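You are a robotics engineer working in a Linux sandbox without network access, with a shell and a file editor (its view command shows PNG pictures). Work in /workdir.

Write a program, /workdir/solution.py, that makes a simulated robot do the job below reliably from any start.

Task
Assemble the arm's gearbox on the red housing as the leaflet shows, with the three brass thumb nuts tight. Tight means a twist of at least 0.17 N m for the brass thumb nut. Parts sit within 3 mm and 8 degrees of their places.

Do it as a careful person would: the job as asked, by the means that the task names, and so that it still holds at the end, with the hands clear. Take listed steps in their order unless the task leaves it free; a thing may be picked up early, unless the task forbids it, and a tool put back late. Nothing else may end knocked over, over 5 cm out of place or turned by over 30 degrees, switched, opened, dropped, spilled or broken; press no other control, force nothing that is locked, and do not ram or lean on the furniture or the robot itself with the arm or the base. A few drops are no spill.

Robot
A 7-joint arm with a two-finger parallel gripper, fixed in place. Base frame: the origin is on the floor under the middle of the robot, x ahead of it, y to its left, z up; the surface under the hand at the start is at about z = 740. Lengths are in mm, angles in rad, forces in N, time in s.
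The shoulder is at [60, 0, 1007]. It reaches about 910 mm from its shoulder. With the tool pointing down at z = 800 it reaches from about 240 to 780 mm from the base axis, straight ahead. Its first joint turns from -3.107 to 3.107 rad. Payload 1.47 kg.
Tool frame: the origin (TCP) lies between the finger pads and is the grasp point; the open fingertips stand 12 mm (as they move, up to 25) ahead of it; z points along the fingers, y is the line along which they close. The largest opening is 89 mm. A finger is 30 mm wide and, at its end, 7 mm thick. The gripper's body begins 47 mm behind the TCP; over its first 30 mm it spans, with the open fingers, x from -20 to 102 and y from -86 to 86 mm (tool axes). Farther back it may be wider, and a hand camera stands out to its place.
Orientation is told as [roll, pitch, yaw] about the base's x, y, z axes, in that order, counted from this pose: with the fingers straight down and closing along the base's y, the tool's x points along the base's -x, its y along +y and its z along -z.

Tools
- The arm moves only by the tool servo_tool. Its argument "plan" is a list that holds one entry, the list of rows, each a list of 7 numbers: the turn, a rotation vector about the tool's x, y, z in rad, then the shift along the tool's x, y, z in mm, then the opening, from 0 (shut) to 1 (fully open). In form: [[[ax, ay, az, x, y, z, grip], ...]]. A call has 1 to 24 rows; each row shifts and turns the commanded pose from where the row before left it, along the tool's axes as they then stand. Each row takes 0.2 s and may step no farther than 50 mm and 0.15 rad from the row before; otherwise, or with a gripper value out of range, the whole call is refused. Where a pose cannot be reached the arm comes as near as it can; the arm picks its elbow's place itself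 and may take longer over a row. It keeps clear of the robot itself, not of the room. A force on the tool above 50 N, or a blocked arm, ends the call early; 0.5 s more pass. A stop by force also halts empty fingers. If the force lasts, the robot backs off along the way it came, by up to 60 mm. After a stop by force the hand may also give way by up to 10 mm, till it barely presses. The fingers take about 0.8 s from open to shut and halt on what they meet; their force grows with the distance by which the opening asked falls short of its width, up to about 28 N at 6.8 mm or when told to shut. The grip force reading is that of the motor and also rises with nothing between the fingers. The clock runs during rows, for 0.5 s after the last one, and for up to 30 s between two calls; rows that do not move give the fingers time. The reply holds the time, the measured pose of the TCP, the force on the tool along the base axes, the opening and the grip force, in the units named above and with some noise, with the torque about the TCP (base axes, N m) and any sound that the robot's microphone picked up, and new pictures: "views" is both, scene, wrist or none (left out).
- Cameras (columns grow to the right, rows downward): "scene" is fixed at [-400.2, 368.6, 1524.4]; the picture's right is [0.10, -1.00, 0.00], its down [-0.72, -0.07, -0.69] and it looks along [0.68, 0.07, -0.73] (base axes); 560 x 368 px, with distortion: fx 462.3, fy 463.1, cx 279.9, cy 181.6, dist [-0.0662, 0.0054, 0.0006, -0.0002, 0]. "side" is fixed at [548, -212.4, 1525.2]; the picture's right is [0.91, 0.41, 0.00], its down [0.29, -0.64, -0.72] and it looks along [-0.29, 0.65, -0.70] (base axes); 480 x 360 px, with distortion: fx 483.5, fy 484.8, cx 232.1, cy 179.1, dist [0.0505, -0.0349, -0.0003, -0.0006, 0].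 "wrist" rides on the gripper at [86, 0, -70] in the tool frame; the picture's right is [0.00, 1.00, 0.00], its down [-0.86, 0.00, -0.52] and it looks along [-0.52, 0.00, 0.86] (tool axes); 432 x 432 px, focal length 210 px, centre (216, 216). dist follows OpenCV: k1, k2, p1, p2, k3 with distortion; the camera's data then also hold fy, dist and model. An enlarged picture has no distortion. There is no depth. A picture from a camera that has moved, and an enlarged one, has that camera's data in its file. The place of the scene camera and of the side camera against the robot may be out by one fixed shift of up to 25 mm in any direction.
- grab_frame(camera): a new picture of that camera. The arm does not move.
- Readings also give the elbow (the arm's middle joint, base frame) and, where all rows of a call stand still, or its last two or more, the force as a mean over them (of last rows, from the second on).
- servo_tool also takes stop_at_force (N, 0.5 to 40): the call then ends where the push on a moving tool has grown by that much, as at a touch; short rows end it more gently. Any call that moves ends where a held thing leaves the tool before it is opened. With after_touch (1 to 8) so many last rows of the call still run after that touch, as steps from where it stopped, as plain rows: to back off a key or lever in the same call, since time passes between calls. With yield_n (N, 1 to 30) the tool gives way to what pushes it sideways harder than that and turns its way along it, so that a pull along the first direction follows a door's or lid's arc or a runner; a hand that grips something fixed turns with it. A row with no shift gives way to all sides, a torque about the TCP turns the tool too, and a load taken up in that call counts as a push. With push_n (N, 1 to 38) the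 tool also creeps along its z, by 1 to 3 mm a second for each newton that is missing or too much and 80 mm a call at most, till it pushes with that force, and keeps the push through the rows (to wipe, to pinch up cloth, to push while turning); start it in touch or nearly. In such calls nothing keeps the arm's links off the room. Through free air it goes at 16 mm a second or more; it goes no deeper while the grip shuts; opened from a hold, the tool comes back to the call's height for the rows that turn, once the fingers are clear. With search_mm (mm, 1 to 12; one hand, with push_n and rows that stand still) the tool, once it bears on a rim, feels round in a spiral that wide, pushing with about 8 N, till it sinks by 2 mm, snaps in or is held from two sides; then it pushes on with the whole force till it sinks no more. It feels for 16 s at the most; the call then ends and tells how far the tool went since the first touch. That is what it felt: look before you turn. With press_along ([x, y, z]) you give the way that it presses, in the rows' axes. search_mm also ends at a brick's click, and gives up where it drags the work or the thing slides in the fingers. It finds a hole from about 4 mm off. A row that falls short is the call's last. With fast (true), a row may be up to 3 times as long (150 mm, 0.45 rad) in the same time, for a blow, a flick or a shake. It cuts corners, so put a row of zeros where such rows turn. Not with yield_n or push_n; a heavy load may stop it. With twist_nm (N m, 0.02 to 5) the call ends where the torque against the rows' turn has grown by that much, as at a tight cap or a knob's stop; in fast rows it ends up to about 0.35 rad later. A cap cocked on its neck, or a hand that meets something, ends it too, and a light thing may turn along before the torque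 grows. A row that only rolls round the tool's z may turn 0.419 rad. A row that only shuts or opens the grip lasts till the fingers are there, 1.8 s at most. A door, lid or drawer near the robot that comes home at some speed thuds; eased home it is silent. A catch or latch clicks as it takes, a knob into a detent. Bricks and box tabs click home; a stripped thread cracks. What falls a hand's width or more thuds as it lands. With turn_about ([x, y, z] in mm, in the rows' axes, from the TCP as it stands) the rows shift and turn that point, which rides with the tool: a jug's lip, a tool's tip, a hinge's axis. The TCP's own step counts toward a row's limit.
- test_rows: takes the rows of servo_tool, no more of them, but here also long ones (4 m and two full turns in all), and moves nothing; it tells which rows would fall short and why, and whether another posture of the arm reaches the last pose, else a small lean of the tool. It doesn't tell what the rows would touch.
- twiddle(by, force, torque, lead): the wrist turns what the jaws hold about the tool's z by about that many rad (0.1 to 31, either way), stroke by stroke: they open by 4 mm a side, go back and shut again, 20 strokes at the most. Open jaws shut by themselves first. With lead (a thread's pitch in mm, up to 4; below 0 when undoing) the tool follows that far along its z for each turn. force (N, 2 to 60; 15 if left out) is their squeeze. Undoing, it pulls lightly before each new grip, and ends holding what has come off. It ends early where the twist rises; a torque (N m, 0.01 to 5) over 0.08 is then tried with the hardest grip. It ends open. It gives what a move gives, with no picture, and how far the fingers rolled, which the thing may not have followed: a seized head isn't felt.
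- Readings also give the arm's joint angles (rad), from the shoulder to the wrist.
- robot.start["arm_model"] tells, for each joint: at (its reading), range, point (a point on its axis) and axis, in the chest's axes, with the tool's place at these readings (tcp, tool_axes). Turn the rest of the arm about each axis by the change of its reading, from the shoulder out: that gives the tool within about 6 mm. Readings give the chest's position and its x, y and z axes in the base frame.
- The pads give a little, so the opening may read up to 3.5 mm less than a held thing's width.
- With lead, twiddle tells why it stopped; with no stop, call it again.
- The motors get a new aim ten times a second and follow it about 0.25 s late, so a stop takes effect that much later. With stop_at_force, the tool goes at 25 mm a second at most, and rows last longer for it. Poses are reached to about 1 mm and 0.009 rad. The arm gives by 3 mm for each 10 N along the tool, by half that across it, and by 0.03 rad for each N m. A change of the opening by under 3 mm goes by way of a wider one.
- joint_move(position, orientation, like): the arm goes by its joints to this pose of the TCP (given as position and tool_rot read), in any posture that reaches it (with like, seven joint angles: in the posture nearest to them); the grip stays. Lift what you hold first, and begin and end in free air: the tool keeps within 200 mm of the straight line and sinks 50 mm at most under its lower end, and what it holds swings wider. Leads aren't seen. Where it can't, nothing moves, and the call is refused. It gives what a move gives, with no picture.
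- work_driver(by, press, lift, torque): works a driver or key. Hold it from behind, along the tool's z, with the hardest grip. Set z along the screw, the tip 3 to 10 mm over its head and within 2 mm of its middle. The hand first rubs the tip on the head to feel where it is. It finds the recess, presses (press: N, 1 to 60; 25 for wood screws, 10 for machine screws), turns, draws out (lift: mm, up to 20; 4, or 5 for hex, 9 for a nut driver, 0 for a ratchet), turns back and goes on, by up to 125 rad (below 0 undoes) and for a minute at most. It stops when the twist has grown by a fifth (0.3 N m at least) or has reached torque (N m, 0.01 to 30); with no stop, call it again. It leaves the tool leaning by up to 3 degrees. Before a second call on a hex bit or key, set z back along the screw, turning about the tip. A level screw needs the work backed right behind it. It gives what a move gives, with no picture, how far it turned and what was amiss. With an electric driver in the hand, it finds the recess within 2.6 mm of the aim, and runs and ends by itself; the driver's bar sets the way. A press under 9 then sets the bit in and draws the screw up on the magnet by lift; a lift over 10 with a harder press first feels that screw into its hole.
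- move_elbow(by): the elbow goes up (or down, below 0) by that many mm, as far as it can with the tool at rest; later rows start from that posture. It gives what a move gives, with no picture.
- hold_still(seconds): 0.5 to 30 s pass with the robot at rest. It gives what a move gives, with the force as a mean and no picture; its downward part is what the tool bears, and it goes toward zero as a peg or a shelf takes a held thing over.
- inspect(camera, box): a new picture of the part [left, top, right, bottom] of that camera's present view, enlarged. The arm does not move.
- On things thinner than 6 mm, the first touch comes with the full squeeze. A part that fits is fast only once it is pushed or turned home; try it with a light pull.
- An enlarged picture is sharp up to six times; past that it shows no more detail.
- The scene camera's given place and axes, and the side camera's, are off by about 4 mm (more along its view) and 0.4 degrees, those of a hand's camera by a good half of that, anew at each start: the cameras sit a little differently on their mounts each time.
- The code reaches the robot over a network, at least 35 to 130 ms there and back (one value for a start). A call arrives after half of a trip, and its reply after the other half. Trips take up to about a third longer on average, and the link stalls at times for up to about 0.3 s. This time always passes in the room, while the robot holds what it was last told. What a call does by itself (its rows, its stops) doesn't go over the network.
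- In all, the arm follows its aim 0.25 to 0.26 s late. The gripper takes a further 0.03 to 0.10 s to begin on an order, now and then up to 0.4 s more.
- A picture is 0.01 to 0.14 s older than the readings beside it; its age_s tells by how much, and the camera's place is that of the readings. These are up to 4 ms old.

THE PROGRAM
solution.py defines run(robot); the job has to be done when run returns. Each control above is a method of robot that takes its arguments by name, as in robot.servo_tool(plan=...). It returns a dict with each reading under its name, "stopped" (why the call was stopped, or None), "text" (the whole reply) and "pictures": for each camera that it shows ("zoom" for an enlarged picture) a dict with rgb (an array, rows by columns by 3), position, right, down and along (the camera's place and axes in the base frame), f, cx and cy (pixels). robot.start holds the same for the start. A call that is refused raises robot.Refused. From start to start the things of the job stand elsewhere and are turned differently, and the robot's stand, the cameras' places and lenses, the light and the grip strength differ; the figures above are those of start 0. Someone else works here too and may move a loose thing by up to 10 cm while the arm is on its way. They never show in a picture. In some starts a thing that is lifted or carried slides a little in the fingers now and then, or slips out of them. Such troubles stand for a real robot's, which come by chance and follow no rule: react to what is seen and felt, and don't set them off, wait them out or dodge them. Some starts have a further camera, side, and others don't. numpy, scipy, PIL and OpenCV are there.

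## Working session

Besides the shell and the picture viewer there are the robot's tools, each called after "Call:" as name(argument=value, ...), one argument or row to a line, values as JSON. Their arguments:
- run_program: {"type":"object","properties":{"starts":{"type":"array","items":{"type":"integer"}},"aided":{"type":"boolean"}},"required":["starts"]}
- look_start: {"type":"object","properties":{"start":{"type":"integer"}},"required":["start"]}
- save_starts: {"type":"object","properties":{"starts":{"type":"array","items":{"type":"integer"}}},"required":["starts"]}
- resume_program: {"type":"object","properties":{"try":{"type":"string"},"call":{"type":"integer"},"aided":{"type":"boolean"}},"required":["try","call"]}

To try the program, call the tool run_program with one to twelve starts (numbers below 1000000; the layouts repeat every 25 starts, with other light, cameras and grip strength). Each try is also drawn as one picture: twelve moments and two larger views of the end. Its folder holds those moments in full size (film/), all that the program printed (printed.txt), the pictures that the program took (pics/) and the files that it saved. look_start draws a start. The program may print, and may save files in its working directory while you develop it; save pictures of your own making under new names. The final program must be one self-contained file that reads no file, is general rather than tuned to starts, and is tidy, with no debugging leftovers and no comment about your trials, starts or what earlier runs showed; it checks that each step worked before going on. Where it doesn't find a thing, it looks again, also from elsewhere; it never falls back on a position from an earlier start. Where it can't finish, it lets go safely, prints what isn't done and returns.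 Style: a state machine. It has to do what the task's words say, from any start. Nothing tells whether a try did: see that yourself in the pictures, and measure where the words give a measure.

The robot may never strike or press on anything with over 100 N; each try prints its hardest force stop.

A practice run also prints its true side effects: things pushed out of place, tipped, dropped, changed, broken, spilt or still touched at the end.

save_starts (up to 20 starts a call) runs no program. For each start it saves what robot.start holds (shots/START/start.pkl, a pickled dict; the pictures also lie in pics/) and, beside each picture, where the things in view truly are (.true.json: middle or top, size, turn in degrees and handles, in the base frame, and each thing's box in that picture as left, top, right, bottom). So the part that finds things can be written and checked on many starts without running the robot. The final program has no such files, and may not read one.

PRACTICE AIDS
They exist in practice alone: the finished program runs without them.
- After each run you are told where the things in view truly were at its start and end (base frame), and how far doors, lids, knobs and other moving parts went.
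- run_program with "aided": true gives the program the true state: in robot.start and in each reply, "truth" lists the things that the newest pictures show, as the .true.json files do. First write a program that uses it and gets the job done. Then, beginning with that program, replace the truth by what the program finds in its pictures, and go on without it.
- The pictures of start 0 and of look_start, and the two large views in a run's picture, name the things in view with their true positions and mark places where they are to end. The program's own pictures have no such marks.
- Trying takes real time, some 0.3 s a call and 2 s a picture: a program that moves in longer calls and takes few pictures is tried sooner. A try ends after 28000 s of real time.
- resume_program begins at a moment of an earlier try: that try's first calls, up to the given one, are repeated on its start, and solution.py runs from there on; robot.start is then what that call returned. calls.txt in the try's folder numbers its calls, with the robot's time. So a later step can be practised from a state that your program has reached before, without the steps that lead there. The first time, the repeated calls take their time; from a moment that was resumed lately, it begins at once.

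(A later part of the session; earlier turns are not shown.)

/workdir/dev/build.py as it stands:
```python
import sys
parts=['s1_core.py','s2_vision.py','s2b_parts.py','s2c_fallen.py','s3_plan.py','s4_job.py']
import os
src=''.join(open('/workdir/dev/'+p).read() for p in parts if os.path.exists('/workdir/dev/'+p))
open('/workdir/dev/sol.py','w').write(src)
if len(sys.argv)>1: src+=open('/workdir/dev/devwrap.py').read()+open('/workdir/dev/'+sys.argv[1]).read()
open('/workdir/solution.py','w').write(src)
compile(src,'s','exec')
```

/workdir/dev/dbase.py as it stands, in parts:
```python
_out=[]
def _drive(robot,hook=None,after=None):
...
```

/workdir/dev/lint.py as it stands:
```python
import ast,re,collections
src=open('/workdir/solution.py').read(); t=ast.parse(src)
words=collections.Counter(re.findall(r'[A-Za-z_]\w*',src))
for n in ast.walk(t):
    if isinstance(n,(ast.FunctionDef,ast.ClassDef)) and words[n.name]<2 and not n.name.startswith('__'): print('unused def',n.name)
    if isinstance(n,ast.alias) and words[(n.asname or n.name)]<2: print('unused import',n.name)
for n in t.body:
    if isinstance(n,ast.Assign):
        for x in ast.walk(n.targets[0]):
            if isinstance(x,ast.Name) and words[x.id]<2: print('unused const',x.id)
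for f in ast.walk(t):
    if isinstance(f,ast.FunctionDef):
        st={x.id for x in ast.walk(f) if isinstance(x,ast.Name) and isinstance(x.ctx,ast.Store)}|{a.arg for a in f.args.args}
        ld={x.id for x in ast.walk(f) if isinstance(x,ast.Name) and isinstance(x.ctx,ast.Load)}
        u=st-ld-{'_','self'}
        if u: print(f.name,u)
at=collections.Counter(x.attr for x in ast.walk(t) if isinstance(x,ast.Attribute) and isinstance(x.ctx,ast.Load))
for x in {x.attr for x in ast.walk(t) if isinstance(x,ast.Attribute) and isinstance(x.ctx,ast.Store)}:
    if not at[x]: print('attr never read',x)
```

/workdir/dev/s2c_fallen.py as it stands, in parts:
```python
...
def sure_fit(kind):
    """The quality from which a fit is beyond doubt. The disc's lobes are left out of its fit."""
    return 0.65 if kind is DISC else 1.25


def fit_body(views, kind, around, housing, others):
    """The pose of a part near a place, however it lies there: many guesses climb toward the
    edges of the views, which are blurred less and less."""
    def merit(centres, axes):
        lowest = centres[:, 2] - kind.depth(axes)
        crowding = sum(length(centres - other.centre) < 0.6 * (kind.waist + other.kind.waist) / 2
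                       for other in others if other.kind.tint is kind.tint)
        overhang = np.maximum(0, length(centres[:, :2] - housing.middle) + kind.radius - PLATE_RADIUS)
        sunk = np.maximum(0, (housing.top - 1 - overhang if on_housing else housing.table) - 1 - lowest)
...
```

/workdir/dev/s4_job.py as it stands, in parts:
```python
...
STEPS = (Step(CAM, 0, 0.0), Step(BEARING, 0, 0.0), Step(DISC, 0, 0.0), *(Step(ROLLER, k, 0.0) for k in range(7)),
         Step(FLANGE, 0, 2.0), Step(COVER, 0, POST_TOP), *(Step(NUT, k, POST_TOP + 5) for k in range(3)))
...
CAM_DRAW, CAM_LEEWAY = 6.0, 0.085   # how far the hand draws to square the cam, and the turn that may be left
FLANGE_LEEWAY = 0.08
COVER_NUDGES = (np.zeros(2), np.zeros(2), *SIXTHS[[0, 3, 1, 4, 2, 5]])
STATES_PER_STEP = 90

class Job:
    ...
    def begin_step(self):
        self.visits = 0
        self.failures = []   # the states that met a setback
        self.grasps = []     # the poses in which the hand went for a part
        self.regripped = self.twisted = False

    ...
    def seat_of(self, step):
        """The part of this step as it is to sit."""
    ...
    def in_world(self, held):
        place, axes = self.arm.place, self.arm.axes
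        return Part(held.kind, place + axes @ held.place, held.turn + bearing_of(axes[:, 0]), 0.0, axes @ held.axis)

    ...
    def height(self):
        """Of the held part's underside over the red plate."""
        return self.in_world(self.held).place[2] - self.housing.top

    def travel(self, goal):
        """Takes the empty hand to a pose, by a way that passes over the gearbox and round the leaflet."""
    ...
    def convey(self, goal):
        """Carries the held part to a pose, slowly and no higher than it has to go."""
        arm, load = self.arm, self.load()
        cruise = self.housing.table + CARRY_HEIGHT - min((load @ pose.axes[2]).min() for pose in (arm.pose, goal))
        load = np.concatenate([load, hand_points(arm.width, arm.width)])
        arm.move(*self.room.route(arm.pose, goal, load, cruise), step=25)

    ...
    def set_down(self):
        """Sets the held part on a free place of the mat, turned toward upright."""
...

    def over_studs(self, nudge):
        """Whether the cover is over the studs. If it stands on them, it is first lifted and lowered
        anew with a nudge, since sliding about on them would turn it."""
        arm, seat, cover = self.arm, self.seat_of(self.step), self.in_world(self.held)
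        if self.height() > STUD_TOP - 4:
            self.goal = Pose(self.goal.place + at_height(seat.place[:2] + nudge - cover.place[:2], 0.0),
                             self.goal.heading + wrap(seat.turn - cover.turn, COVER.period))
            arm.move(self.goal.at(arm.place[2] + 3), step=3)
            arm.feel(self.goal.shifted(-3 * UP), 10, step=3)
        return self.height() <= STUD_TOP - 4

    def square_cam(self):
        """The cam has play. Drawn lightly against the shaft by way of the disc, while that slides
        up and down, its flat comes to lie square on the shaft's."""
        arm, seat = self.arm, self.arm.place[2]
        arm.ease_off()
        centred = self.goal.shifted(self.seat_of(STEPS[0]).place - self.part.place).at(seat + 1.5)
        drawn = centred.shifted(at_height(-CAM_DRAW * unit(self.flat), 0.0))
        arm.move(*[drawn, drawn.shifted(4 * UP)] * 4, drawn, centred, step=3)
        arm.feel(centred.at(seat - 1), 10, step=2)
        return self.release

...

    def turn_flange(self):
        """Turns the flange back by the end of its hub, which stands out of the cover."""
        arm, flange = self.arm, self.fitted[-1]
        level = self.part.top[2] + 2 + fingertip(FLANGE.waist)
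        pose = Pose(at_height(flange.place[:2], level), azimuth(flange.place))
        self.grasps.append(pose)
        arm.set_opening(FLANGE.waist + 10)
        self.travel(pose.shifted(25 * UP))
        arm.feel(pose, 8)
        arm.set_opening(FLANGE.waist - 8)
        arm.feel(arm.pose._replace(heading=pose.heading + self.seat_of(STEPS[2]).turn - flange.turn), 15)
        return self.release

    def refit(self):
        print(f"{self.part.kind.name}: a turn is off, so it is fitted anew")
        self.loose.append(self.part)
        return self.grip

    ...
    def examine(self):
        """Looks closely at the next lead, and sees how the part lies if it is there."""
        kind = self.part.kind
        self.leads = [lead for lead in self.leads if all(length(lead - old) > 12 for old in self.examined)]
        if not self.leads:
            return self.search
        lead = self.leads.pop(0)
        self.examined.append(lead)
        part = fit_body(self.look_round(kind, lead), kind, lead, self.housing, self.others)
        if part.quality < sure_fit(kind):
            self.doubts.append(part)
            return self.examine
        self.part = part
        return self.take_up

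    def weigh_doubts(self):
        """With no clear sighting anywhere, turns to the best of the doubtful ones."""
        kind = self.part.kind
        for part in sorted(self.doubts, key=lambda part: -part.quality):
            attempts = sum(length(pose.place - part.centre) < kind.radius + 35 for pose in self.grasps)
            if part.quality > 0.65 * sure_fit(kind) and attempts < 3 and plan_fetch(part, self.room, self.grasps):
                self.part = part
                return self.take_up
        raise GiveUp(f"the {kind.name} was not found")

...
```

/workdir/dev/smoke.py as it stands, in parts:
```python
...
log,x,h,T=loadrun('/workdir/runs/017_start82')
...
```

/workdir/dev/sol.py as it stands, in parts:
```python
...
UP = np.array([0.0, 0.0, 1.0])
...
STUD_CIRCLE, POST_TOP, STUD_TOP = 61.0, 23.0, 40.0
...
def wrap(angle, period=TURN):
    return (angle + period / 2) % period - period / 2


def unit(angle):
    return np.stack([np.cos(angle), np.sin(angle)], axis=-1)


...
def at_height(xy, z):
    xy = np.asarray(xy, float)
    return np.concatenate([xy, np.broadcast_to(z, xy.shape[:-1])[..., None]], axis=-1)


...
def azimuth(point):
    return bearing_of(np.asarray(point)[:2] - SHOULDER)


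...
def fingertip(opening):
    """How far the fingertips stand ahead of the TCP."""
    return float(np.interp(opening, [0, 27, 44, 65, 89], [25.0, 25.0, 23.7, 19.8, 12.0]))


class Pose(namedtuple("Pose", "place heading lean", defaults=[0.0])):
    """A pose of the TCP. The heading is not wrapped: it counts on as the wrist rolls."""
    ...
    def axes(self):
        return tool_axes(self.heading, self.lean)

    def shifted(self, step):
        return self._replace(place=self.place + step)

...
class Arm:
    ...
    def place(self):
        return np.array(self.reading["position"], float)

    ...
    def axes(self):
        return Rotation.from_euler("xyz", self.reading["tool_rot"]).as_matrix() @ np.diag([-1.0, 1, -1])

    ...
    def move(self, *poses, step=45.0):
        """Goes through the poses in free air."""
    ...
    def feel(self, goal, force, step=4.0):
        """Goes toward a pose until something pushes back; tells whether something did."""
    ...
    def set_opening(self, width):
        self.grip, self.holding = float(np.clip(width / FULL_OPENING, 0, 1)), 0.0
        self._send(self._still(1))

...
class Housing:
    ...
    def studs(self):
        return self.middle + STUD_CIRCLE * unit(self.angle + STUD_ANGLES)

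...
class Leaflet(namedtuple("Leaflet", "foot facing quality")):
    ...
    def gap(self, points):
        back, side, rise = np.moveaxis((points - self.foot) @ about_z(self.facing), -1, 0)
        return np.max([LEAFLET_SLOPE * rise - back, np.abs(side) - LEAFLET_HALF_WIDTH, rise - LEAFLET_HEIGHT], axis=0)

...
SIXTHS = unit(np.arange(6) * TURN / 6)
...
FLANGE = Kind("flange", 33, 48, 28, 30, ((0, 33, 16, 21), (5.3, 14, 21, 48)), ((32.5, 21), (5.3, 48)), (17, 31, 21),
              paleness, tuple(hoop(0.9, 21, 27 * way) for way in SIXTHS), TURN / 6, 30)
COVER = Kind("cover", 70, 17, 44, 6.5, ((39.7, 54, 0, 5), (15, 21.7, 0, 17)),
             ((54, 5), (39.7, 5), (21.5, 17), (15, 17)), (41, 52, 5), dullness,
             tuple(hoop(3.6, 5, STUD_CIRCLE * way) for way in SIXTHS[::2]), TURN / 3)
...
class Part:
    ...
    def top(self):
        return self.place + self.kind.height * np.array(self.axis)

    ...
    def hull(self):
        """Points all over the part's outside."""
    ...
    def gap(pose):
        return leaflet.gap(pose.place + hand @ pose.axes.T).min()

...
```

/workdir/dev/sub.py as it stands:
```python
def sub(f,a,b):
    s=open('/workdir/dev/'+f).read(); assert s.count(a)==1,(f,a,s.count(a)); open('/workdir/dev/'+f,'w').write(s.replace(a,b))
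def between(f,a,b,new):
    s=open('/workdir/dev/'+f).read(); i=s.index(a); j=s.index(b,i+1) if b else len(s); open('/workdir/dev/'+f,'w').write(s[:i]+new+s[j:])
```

```bash
cd /workdir/dev; cat > edit30.py <<'E'
from sub import *
between('s4_job.py','    def over_studs(self, nudge):','    def square_cam(self):','''    def over_studs(self, nudge):
        """Whether the cover is over the studs. If it stands on them, it is first lifted and lowered
        anew with a small turn, since sliding about on them would turn it far."""
        arm, seat, cover = self.arm, self.seat_of(self.step), self.in_world(self.held)
        if self.height() > STUD_TOP - 4:
            self.goal = Pose(self.goal.place + 0.6 * at_height((seat.place - cover.place)[:2], 0.0),
                             self.goal.heading + wrap(seat.turn + nudge - cover.turn, COVER.period))
            arm.move(self.goal.at(arm.place[2] + 3), step=3)
            arm.feel(self.goal.shifted(-3 * UP), 10, step=3)
        return self.height() <= STUD_TOP - 4

''')
sub('s4_job.py','''FLANGE_LEEWAY = 0.08
COVER_NUDGES = (np.zeros(2), np.zeros(2), *SIXTHS[[0, 3, 1, 4, 2, 5]])
''','''FLANGE_LEEWAY, DISC_BACKLASH = 0.08, 0.07
COVER_NUDGES = 0.012 * np.array([0, 0, 1, -1, 1, -1, 2, -2, 0, 0])
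''')
between('s4_job.py','    def turn_flange(self):','    def refit(self):','''    def turn_flange(self):
        """Turns the flange back by the end of its hub, at first a little too far, for the disc lags."""
        arm, flange = self.arm, self.fitted[-1]
        back = self.seat_of(STEPS[2]).turn - flange.turn
        pose = Pose(at_height(flange.place[:2], self.part.top[2] + 2 + fingertip(FLANGE.waist)), azimuth(flange.place))
        self.grasps.append(pose)
        arm.set_opening(FLANGE.waist + 10)
        self.travel(pose.shifted(25 * UP))
        arm.feel(pose, 8)
        arm.set_opening(FLANGE.waist - 8)
        for turn in (back + np.sign(back) * DISC_BACKLASH, back):
            arm.feel(arm.pose._replace(heading=pose.heading + turn), 15)
        return self.release

''')
sub('s4_job.py','''        if part.quality < sure_fit(kind):
            self.doubts.append(part)
            return self.examine
''','''        if self.leaflet.gap(part.hull()).min() < -6:
            return self.examine
        if part.quality < sure_fit(kind):
            self.doubts.append(part)
            return self.examine
''')
sub('s4_job.py','part.quality > 0.65 * sure_fit(kind) and','part.quality > least_fit(kind) and')
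sub('s2c_fallen.py','''def fit_body(''','''def least_fit(kind):
    """The quality from which a fit is worth a try. A flange on its side mirrors the mat."""
    return 0.35 if kind is FLANGE else 0.65 * sure_fit(kind)


def fit_body(''')
E
python3 edit30.py && python3 build.py && python3 lint.py; OMP_NUM_THREADS=1 python3 smoke.py 2>&1 | tail -4
cat > d10x.py <<'E'
def run(robot):
    rng=np.random.default_rng(int(abs(robot.start['position'][0])*10)); n=[0]
    def hook(job,rec,state):
        arm=job.arm
        if state==job.choose and not job.fitted:
            job.todo=[STEPS[10]]; job.fitted=[job.seat_of(STEPS[0])]; job.fitted+=[job.seat_of(STEPS[1]),job.seat_of(STEPS[2])]
        if state==job.take_up or state==job.weigh_doubts:
            t=[t for t in rec.truth if 'flange' in t['name']]
            _out.append(f"[T{t[0]['tilt'] if t else '?'} q{job.part.quality:.2f}]" if state==job.take_up else str([round(p.quality,2) for p in job.doubts if p.quality>.3]))
        if state==job.carry:
            if n[0]>=5: job.set_down(); job.todo=[]; return job.choose
            n[0]+=1; job.begin_step(); h=job.housing
            a=job.outward+rng.choice([-1,1])*rng.uniform(.7,1.9); p=at_height(h.middle+rng.uniform(45,72)*unit(a),h.top+45)
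            try: job.convey(Pose(p-arm.pose.axes@job.held.place,arm.pose.heading))
            except Setback: pass
            arm.set_opening(50); arm.set_opening(0); job.failures.append(state); _out.append('DROP'); return job.recover
    _drive(robot,hook)
E
cat dbase.py d10x.py > d10.py; python3 build.py d10.py; cat an45.out
```

```text
insert release check_height! -> recover
check_turn check_flange turn_flange release check_height! recover -> begin_search
turn_flange release -> check_height
[0.78 1.   1.26]
```

Call:
run_program(
  starts=[52,51,55,60,76,83],
  aided=true,
)

```text
start 52: the program ran to its end; ended at 3819 s after 1302 calls; force stops 0; side effects: none; picture: runs/034_start52/film.png
truly, at the start (base frame, mm): brass cam middle [180.0, 380.0, 746.0], turned 99.0 degrees; ball bearing middle [40.0, 539.0, 746.0], turned 149.0 degrees; lobed disc middle [312.0, 364.0, 749.0], turned 123.0 degrees; roller middle [103.0, 643.0, 750.0], turned -66.0 degrees; roller middle [258.0, 420.0, 750.0], turned 139.0 degrees; roller middle [119.0, 561.0, 750.0], turned -103.0 degrees; roller middle [218.0, 681.0, 750.0], turned 42.0 degrees; roller middle [89.0, 745.0, 750.0], turned 74.0 degrees; roller middle [-34.0, 625.0, 750.0], turned -73.0 degrees; roller middle [136.0, 494.0, 750.0], turned -150.0 degrees; output flange middle [364.0, 203.0, 764.0], turned 110.0 degrees; spoked cover middle [517.0, 413.0, 748.0], turned 132.0 degrees; brass thumb nut middle [227.0, 455.0, 747.0], turned -165.0 degrees; brass thumb nut middle [450.0, 491.0, 747.0], turned -15.0 degrees; brass thumb nut middle [181.0, 770.0, 747.0], turned 105.0 degrees
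truly, at the end (base frame, mm): brass cam middle [180.0, 380.0, 746.0], turned 99.0 degrees; ball bearing middle [40.0, 539.0, 746.0], turned 149.0 degrees; lobed disc middle [312.0, 364.0, 749.0], turned 123.0 degrees; roller middle [103.0, 643.0, 750.0], turned -66.0 degrees; roller middle [258.0, 420.0, 750.0], turned 139.0 degrees; roller middle [119.0, 561.0, 750.0], turned -103.0 degrees; roller middle [221.0, 679.0, 750.0], turned 42.0 degrees; roller middle [89.0, 745.0, 750.0], turned 74.0 degrees; roller middle [-34.0, 625.0, 750.0], turned -73.0 degrees; roller middle [136.0, 494.0, 750.0], turned -150.0 degrees; output flange middle [457.0, 299.0, 764.0], turned -7.0 degrees; spoked cover middle [518.0, 413.0, 748.0], turned 132.0 degrees; brass thumb nut middle [227.0, 455.0, 747.0], turned -165.0 degrees; brass thumb nut middle [450.0, 491.0, 747.0], turned -15.0 degrees; brass thumb nut middle [181.0, 770.0, 747.0], turned 105.0 degrees
truly, parts that move: teal mailer left inner wall turns from 90 (shut) to 0 (open) degrees: -0 at the start, -0 to -0 on the way, -0 at the end; teal mailer left lid wing turns from 90 (shut) to 0 (open) degrees: 0 at the start, 0 to 0 on the way, 0 at the end; teal mailer left back ear turns from 90 (shut) to 0 (open) degrees: 0 at the start, 0 to 0 on the way, 0 at the end; teal mailer lid turns from 90 (shut) to 0 (open) degrees: -0 at the start, -0 to -0 on the way, -0 at the end; teal mailer left wall top turns from 90 (shut) to 0 (open) degrees: -0 at the start, -0 to -0 on the way, -0 at the end; teal mailer left front ear turns from 90 (shut) to 0 (open) degrees: -0 at the start, -0 to -0 on the way, -0 at the end; teal mailer left outer wall turns from 90 (shut) to 0 (open) degrees: -0 at the start, -0 to -0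 on the way, -0 at the end; teal mailer back wall turns from 90 (shut) to 0 (open) degrees: -0 at the start, -0 to -0 on the way, -0 at the end
DROP [T0 q2.11] flange:t0.0,z24,d248 DROP [0.59, 0.36] DOUBT [T121 q0.59] flange:t2.1,z26,d230 [0.48, 0.39] DOUBT [T121 q0.48] flange:t2.1,z26,d255 [T0 q2.13] flange:t0.0,z24,d245 DROP [T7 q2.01] flange:t0.0,z24,d206 |locate flange: moved wa [T7 q2.02] flange:t0.0,z24,d206 |locate flange: moved wa [T7 q2.02] flange:t0.0,z24,d206 |locate flange: moved wa [T7 q2.03] flange:t0.1,z27,d206 [T0 q2.13] flange:t0.0,z24,d263 DROP [T180 q1.62] flange:t3.1,z82,d25 [0.67, 0.38] DOUBT [T121 q0.67] flange:t2.1,z26,d245 |set_down flange: it slipped out of the [0.61, 0.61, 0.36] DOUBT [T121 q0.61] flange:t2.1,z26,d229 [T0 q2.07] flange:t0.0,z24,d251 DROP [T5 q2.01] flange:t0.0,z24,d229

start 51: the program ran to its end; ended at 5150 s after 1772 calls; force stops 3, the hardest at 55 N; side effects: none; picture: runs/034_start51/film.png
truly, at the start (base frame, mm): brass cam middle [527.0, 94.0, 746.0], turned -106.0 degrees; ball bearing middle [503.0, 168.0, 746.0], turned -97.0 degrees; lobed disc middle [534.0, -128.0, 749.0], turned 85.0 degrees; roller middle [480.0, 216.0, 750.0], turned 68.0 degrees; roller middle [685.0, 28.0, 750.0], turned 34.0 degrees; roller middle [402.0, -41.0, 750.0], turned 155.0 degrees; roller middle [652.0, 66.0, 750.0], turned 161.0 degrees; roller middle [630.0, 255.0, 750.0], turned 97.0 degrees; roller middle [510.0, 55.0, 750.0], turned -101.0 degrees; roller middle [710.0, 90.0, 750.0], turned -151.0 degrees; output flange middle [434.0, -233.0, 764.0], turned 166.0 degrees; spoked cover middle [683.0, -171.0, 748.0], turned -176.0 degrees; brass thumb nut middle [496.0, -10.0, 747.0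], turned 11.0 degrees; brass thumb nut middle [571.0, 275.0, 747.0], turned 18.0 degrees; brass thumb nut middle [604.0, 209.0, 747.0], turned 76.0 degrees; folded club t-shirt middle [438.0, 513.0, 771.0], turned -89.0 degrees
truly, at the end (base frame, mm): brass cam middle [527.0, 94.0, 746.0], turned -106.0 degrees; ball bearing middle [503.0, 168.0, 746.0], turned -97.0 degrees; lobed disc middle [534.0, -128.0, 749.0], turned 85.0 degrees; roller middle [480.0, 216.0, 750.0], turned 68.0 degrees; roller middle [685.0, 28.0, 750.0], turned 34.0 degrees; roller middle [402.0, -41.0, 750.0], turned 155.0 degrees; roller middle [652.0, 66.0, 750.0], turned 161.0 degrees; roller middle [665.0, 249.0, 748.0], turned -41.0 degrees; roller middle [510.0, 55.0, 750.0], turned -101.0 degrees; roller middle [717.0, 86.0, 750.0], turned -159.0 degrees; output flange middle [566.0, -239.0, 764.0], turned -164.0 degrees; spoked cover middle [683.0, -171.0, 748.0], turned -176.0 degrees; brass thumb nut middle [496.0, -10.0, 747.0], turned 11.0 degrees; brass thumb nut middle [571.0, 275.0, 747.0], turned 18.0 degrees; brass thumb nut middle [604.0, 209.0, 747.0], turned 76.0 degrees; folded club t-shirt middle [438.0, 513.0, 771.0], turned -89.0 degrees
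truly, parts that move: teal mailer left inner wall turns from 90 (shut) to 0 (open) degrees: -0 at the start, -0 to -0 on the way, -0 at the end; teal mailer left back ear turns from 90 (shut) to 0 (open) degrees: 0 at the start, 0 to 0 on the way, 0 at the end; teal mailer left front ear turns from 90 (shut) to 0 (open) degrees: -0 at the start, -0 to -0 on the way, -0 at the end; teal mailer left lid wing turns from 90 (shut) to 0 (open) degrees: 0 at the start, 0 to 0 on the way, 0 at the end; teal mailer left outer wall turns from 90 (shut) to 0 (open) degrees: -0 at the start, -0 to -0 on the way, -0 at the end
|locate flange: moved wa [T0 q2.07] flange:t0.0,z24,d332 DROP [T0 q2.03] flange:t0.0,z24,d231 DROP [0.31, 0.48, 0.49, 0.48, 0.37, 0.35, 0.92, 0.32] DOUBT [T121 q0.49] flange:t2.3,z26,d50 |grip flange: it slipped out of the |begin_search flange: stopped in row 3: the |begin_search flange: stopped in row 3: the |begin_search flange: stopped in row 3: the [0.43, 0.47, 0.49, 0.52, 0.31, 0.66, 0.32, 0.91] DOUBT [T121 q0.66] flange:t2.1,z26,d315 [T0 q2.05] flange:t0.0,z24,d245 DROP [0.65, 0.51, 0.5, 0.33, 0.91] DOUBT [T121 q0.65] flange:t2.1,z26,d185 [T0 q2.06] flange:t0.0,z24,d226 DROP [T180 q1.50] flange:t3.1,z25,d161 [0.6, 0.67, 0.65, 0.49, 0.31, 0.36, 0.91, 0.31] DOUBT [T121 q0.67] flange:t2.1,z26,d226 [T0 q2.00] flange:t0.0,z24,d235 DROP [0.49, 0.38, 0.54, 0.43, 0.34, 0.92, 0.31] DOUBT [T112 q0.54] flange:t1.9,z29,d171 |grip flange: the hand ended 39 mm  [0.58, 0.49, 0.48, 0.37, 0.92, 0.32] DOUBT [T112 q0.58] flange:t1.9,z29,d172 [T0 q2.02] flange:t0.0,z24,d248

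start 55: the program ran to its end; ended at 3630 s after 1201 calls; force stops 0; side effects: none; picture: runs/034_start55/film.png
truly, at the start (base frame, mm): brass cam middle [528.0, 618.0, 746.0], turned -120.0 degrees; ball bearing middle [352.0, 764.0, 746.0], turned 115.0 degrees; lobed disc middle [358.0, 389.0, 749.0], turned -81.0 degrees; roller middle [596.0, 411.0, 750.0], turned 39.0 degrees; roller middle [275.0, 557.0, 750.0], turned -78.0 degrees; roller middle [266.0, 673.0, 750.0], turned -33.0 degrees; roller middle [560.0, 463.0, 750.0], turned -174.0 degrees; roller middle [388.0, 637.0, 750.0], turned 121.0 degrees; roller middle [288.0, 437.0, 750.0], turned -151.0 degrees; roller middle [365.0, 558.0, 750.0], turned -44.0 degrees; output flange middle [561.0, 264.0, 764.0], turned 48.0 degrees; spoked cover middle [675.0, 345.0, 748.0], turned -47.0 degrees; brass thumb nut middle [186.0, 574.0, 747.0], turned 131.0 degrees; brass thumb nut middle [235.0, 753.0, 747.0], turned 93.0 degrees; brass thumb nut middle [434.0, 748.0, 747.0], turned -57.0 degrees; folded club t-shirt middle [-17.0, 779.0, 771.0], turned -44.0 degrees
truly, at the end (base frame, mm): brass cam middle [528.0, 618.0, 746.0], turned -120.0 degrees; ball bearing middle [352.0, 764.0, 746.0], turned 115.0 degrees; lobed disc middle [358.0, 389.0, 749.0], turned -81.0 degrees; roller middle [596.0, 411.0, 750.0], turned 39.0 degrees; roller middle [275.0, 557.0, 750.0], turned -78.0 degrees; roller middle [266.0, 673.0, 750.0], turned -33.0 degrees; roller middle [560.0, 463.0, 750.0], turned -174.0 degrees; roller middle [388.0, 637.0, 750.0], turned 121.0 degrees; roller middle [288.0, 437.0, 750.0], turned -151.0 degrees; roller middle [365.0, 558.0, 750.0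], turned -44.0 degrees; output flange middle [714.0, 512.0, 771.0], turned 101.0 degrees; spoked cover middle [675.0, 345.0, 748.0], turned -47.0 degrees; brass thumb nut middle [186.0, 574.0, 747.0], turned 131.0 degrees; brass thumb nut middle [235.0, 753.0, 747.0], turned 93.0 degrees; brass thumb nut middle [434.0, 748.0, 747.0], turned -57.0 degrees; teal mailer left lid wing middle [820.0, 218.0, 741.0], turned to 0.0 degrees (shut 90.0, open 0.0)
truly, parts that move: teal mailer left inner wall turns from 90 (shut) to 0 (open) degrees: -0 at the start, -0 to -0 on the way, -0 at the end; teal mailer left outer wall turns from 90 (shut) to 0 (open) degrees: -0 at the start, -0 to -0 on the way, -0 at the end; teal mailer left wall top turns from 90 (shut) to 0 (open) degrees: -0 at the start, -0 to -0 on the way, -0 at the end; teal mailer left lid wing turns from 90 (shut) to 0 (open) degrees: 0 at the start, 0 to 0 on the way, 0 at the end; teal mailer left back ear turns from 90 (shut) to 0 (open) degrees: 0 at the start, 0 to 0 on the way, 0 at the end; teal mailer left front ear turns from 90 (shut) to 0 (open) degrees: -0 at the start, -0 to -0 on the way, -0 at the end
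## Not done, as the flange was not found: flange
DROP [T0 q2.03] flange:t0.0,z24,d203 DROP [0.31, 0.34, 0.36, 0.39, 0.94] DOUBT [T80 q0.39] flange:t1.9,z30,d390 |grip flange: the fingers did not c [0.36, 0.95] DOUBT [T80 q0.36] flange:t1.9,z30,d406 |grip flange: the fingers did not c [0.36, 0.35, 0.34, 0.93] DOUBT [T80 q0.36] flange:t1.9,z30,d410 |grip flange: the fingers did not c [0.34, 0.33, 0.34, 0.35, 0.93] DOUBT [T80 q0.35] flange:t2.2,z26,d56 |grip flange: the fingers did not c [0.34, 0.38, 0.33, 0.95]

start 60: the program ran to its end; ended at 3663 s after 1203 calls; force stops 0; side effects: none; picture: runs/034_start60/film.png
truly, at the start (base frame, mm): brass cam middle [265.0, 201.0, 746.0], turned -57.0 degrees; ball bearing middle [584.0, 136.0, 746.0], turned 57.0 degrees; lobed disc middle [405.0, 240.0, 749.0], turned -168.0 degrees; roller middle [525.0, 306.0, 750.0], turned 59.0 degrees; roller middle [319.0, 287.0, 750.0], turned 122.0 degrees; roller middle [577.0, 376.0, 750.0], turned -7.0 degrees; roller middle [448.0, 484.0, 750.0], turned 106.0 degrees; roller middle [595.0, 329.0, 750.0], turned -145.0 degrees; roller middle [463.0, 322.0, 750.0], turned -77.0 degrees; roller middle [348.0, 108.0, 750.0], turned -35.0 degrees; output flange middle [420.0, -30.0, 764.0], turned 3.0 degrees; spoked cover middle [543.0, -176.0, 748.0], turned 35.0 degrees; brass thumb nut middle [365.0, 422.0, 747.0], turned -138.0 degrees; brass thumb nut middle [291.0, 371.0, 747.0], turned -77.0 degrees; brass thumb nut middle [340.0, 348.0, 747.0], turned 35.0 degrees
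truly, at the end (base frame, mm): brass cam middle [265.0, 201.0, 746.0], turned -57.0 degrees; ball bearing middle [584.0, 136.0, 746.0], turned 57.0 degrees; lobed disc middle [405.0, 240.0, 749.0], turned -168.0 degrees; roller middle [525.0, 306.0, 750.0], turned 59.0 degrees; roller middle [319.0, 287.0, 750.0], turned 122.0 degrees; roller middle [577.0, 376.0, 750.0], turned -7.0 degrees; roller middle [448.0, 484.0, 750.0], turned 106.0 degrees; roller middle [595.0, 329.0, 750.0], turned -145.0 degrees; roller middle [463.0, 322.0, 750.0], turned -77.0 degrees; roller middle [348.0, 108.0, 750.0], turned -35.0 degrees; output flange middle [441.0, 41.0, 764.0], turned 144.0 degrees; spoked cover middle [543.0, -176.0, 748.0], turned 35.0 degrees; brass thumb nut middle [365.0, 422.0, 747.0], turned -138.0 degrees; brass thumb nut middle [291.0, 371.0, 747.0], turned -77.0 degrees; brass thumb nut middle [340.0, 348.0, 747.0], turned 35.0 degrees; folded club t-shirt middle [338.0, 663.0, 771.0], turned -89.0 degrees
truly, parts that move: teal mailer left inner wall turns from 90 (shut) to 0 (open) degrees: -0 at the start, -0 to -0 on the way, -0 at the end; teal mailer left wall top turns from 90 (shut) to 0 (open) degrees: -0 at the start, -0 to -0 on the way, -0 at the end; teal mailer left lid wing turns from 90 (shut) to 0 (open) degrees: 0 at the start, 0 to 0 on the way, 0 at the end; teal mailer left back ear turns from 90 (shut) to 0 (open) degrees: 0 at the start, 0 to 0 on the way, 0 at the end; teal mailer left front ear turns from 90 (shut) to 0 (open) degrees: -0 at the start, -0 to -0 on the way, -0 at the end; teal mailer left outer wall turns from 90 (shut) to 0 (open) degrees: -0 at the start, -0 to -0 on the way, -0 at the end; teal mailer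 tuck flap turns from 90 (shut) to 0 (open) degrees: -0 at the start, -0 to -0 on the way, -0 at the end
## Not done, as the flange was not found: flange
DROP [T180 q1.69] flange:t3.1,z83,d33 [0.62, 0.31, 0.4, 0.62, 0.36] DOUBT [T121 q0.62] flange:t2.1,z25,d133 [0.53, 0.57, 0.36] DOUBT [T121 q0.57] flange:t2.1,z26,d114 [0.55, 0.51, 0.32, 0.32] DOUBT [T121 q0.55] flange:t2.1,z26,d118 [0.6, 0.48, 0.43]

start 76: the program ran to its end; ended at 2771 s after 923 calls; force stops 0; side effects: none; picture: runs/034_start76/film.png
truly, at the start (base frame, mm): brass cam middle [527.0, 94.0, 746.0], turned -106.0 degrees; ball bearing middle [503.0, 168.0, 746.0], turned -97.0 degrees; lobed disc middle [534.0, -128.0, 749.0], turned 85.0 degrees; roller middle [480.0, 216.0, 750.0], turned 68.0 degrees; roller middle [685.0, 28.0, 750.0], turned 34.0 degrees; roller middle [402.0, -41.0, 750.0], turned 154.0 degrees; roller middle [652.0, 66.0, 750.0], turned 161.0 degrees; roller middle [630.0, 255.0, 750.0], turned 97.0 degrees; roller middle [510.0, 55.0, 750.0], turned -101.0 degrees; roller middle [710.0, 90.0, 750.0], turned -151.0 degrees; output flange middle [434.0, -233.0, 764.0], turned 166.0 degrees; spoked cover middle [683.0, -171.0, 748.0], turned -176.0 degrees; brass thumb nut middle [496.0, -10.0, 747.0], turned 11.0 degrees; brass thumb nut middle [571.0, 275.0, 747.0], turned 18.0 degrees; brass thumb nut middle [604.0, 209.0, 747.0], turned 76.0 degrees; teal mailer left inner wall middle [489.0, -386.0, 741.0], turned to -0.0 degrees (shut 90.0, open 0.0)
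truly, at the end (base frame, mm): brass cam middle [527.0, 94.0, 746.0], turned -106.0 degrees; ball bearing middle [503.0, 168.0, 746.0], turned -97.0 degrees; lobed disc middle [534.0, -128.0, 749.0], turned 85.0 degrees; roller middle [480.0, 216.0, 750.0], turned 68.0 degrees; roller middle [685.0, 28.0, 750.0], turned 34.0 degrees; roller middle [402.0, -41.0, 750.0], turned 154.0 degrees; roller middle [652.0, 66.0, 750.0], turned 161.0 degrees; roller middle [629.0, 254.0, 750.0], turned 96.0 degrees; roller middle [510.0, 55.0, 750.0], turned -101.0 degrees; roller middle [710.0, 90.0, 750.0], turned -151.0 degrees; output flange middle [521.0, 352.0, 761.0], turned 90.0 degrees; spoked cover middle [683.0, -171.0, 748.0], turned -176.0 degrees; brass thumb nut middle [496.0, -10.0, 747.0], turned 11.0 degrees; brass thumb nut middle [571.0, 275.0, 747.0], turned 18.0 degrees; brass thumb nut middle [604.0, 209.0, 747.0], turned 76.0 degrees; leaflet middle [897.0, -575.0, 873.0], turned -90.0 degrees
truly, parts that move: teal mailer left inner wall turns from 90 (shut) to 0 (open) degrees: -0 at the start, -0 to -0 on the way, -0 at the end; teal mailer left lid wing turns from 90 (shut) to 0 (open) degrees: 0 at the start, 0 to 0 on the way, 0 at the end; teal mailer left back ear turns from 90 (shut) to 0 (open) degrees: 0 at the start, 0 to 0 on the way, 0 at the end; teal mailer left outer wall turns from 90 (shut) to 0 (open) degrees: -0 at the start, -0 to -0 on the way, -0 at the end; teal mailer left front ear turns from 90 (shut) to 0 (open) degrees: -0 at the start, -0 to -0 on the way, -0 at the end
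## Not done, as the flange was not found: flange
DROP [0.49] DOUBT [T107 q0.49] flange:t1.9,z30,d350 |grip flange: it slipped out of the [0.38] DOUBT [T109 q0.38] flange:t1.9,z31,d392 |grip flange: the fingers did not c [0.36] DOUBT [T109 q0.36] flange:t1.9,z30,d401 |grip flange: the fingers did not c [0.33]

start 83: the program ran to its end; ended at 8831 s after 2911 calls; force stops 0; side effects: none; picture: runs/034_start83/film.png
truly, at the start (base frame, mm): brass cam middle [587.0, 100.0, 746.0], turned -62.0 degrees; ball bearing middle [464.0, 320.0, 746.0], turned 5.0 degrees; lobed disc middle [320.0, 32.0, 749.0], turned -54.0 degrees; roller middle [374.0, 232.0, 750.0], turned 90.0 degrees; roller middle [400.0, 156.0, 750.0], turned 54.0 degrees; roller middle [438.0, 383.0, 750.0], turned -68.0 degrees; roller middle [607.0, 61.0, 750.0], turned -101.0 degrees; roller middle [589.0, 154.0, 750.0], turned -6.0 degrees; roller middle [558.0, 293.0, 750.0], turned -110.0 degrees; roller middle [321.0, 199.0, 750.0], turned 154.0 degrees; output flange middle [311.0, -208.0, 764.0], turned 146.0 degrees; spoked cover middle [486.0, -174.0, 748.0], turned 170.0 degrees; brass thumb nut middle [353.0, 132.0, 747.0], turned -154.0 degrees; brass thumb nut middle [556.0, 438.0, 747.0], turned -176.0 degrees; brass thumb nut middle [473.0, 246.0, 747.0], turned -101.0 degrees
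truly, at the end (base frame, mm): brass cam middle [587.0, 100.0, 746.0], turned -62.0 degrees; ball bearing middle [464.0, 320.0, 746.0], turned 5.0 degrees; lobed disc middle [320.0, 32.0, 749.0], turned -54.0 degrees; roller middle [374.0, 232.0, 750.0], turned 90.0 degrees; roller middle [400.0, 156.0, 750.0], turned 54.0 degrees; roller middle [438.0, 383.0, 750.0], turned -68.0 degrees; roller middle [607.0, 61.0, 750.0], turned -101.0 degrees; roller middle [589.0, 154.0, 750.0], turned -6.0 degrees; roller middle [558.0, 293.0, 750.0], turned -110.0 degrees; roller middle [321.0, 199.0, 750.0], turned 154.0 degrees; output flange middle [739.0, -228.0, 764.0], turned -60.0 degrees; spoked cover middle [486.0, -174.0, 748.0], turned 170.0 degrees; brass thumb nut middle [353.0, 132.0, 747.0], turned -154.0 degrees; brass thumb nut middle [556.0, 438.0, 747.0], turned -176.0 degrees; brass thumb nut middle [473.0, 246.0, 747.0], turned -101.0 degrees; teal mailer left inner wall middle [389.0, -286.0, 741.0], turned to -0.0 degrees (shut 90.0, open 0.0)
truly, parts that move: teal mailer left inner wall turns from 90 (shut) to 0 (open) degrees: -0 at the start, -0 to -0 on the way, -0 at the end; teal mailer left outer wall turns from 90 (shut) to 0 (open) degrees: -0 at the start, -0 to -0 on the way, -0 at the end; teal mailer left back ear turns from 90 (shut) to 0 (open) degrees: 0 at the start, 0 to 0 on the way, 0 at the end; teal mailer left lid wing turns from 90 (shut) to 0 (open) degrees: 0 at the start, 0 to 0 on the way, 0 at the end; teal mailer left front ear turns from 90 (shut) to 0 (open) degrees: -0 at the start, -0 to -0 on the way, -0 at the end; teal mailer left wall top turns from 90 (shut) to 0 (open) degrees: -0 at the start, -0 to -0 on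 the way, -0 at the end
## Not done, as the flange was not found: flange
flange:t0.0,z24,d456 DROP [0.73, 0.31, 0.4, 0.32, 0.46, 0.36] DOUBT [T121 q0.73] flange:t2.1,z26,d266 [T0 q2.02] flange:t0.0,z24,d268 DROP [0.32, 0.38, 0.32, 0.38] DOUBT [T121 q0.38] flange:t1.9,z32,d348 |grip flange: the fingers did not c [0.42, 0.34, 0.37, 0.38, 0.34] DOUBT [T121 q0.42] flange:t1.9,z31,d354 |grip flange: the fingers did not c [0.35, 0.37, 0.36, 0.35] DOUBT [T121 q0.37] flange:t1.8,z31,d358 |grip flange: the fingers did not c [0.51, 0.35, 0.32, 0.35, 0.3, 0.32] DOUBT [T121 q0.35] flange:t1.9,z30,d373 |grip flange: the fingers did not c [0.46, 0.42, 0.36, 0.38, 0.33] DOUBT [T121 q0.42] flange:t1.7,z33,d383 |grip flange: the fingers did not c [0.53, 0.39, 0.31, 0.32] DOUBT [T121 q0.39] flange:t1.7,z32,d381 |grip flange: the fingers did not c [0.46, 0.33, 0.37, 0.32] DOUBT [T121 q0.37] flange:t1.7,z32,d367 |grip flange: the fingers did not c [0.53, 0.35, 0.38] DOUBT [T121 q0.53] flange:t1.9,z31,d354 |grip flange: the fingers did not c [0.36, 0.42, 0.43, 0.33, 0.4, 0.31] DOUBT [T121 q0.43] flange:t1.8,z31,d360 |grip flange: the fingers did not c [0.49, 0.34, 0.37, 0.32]
```

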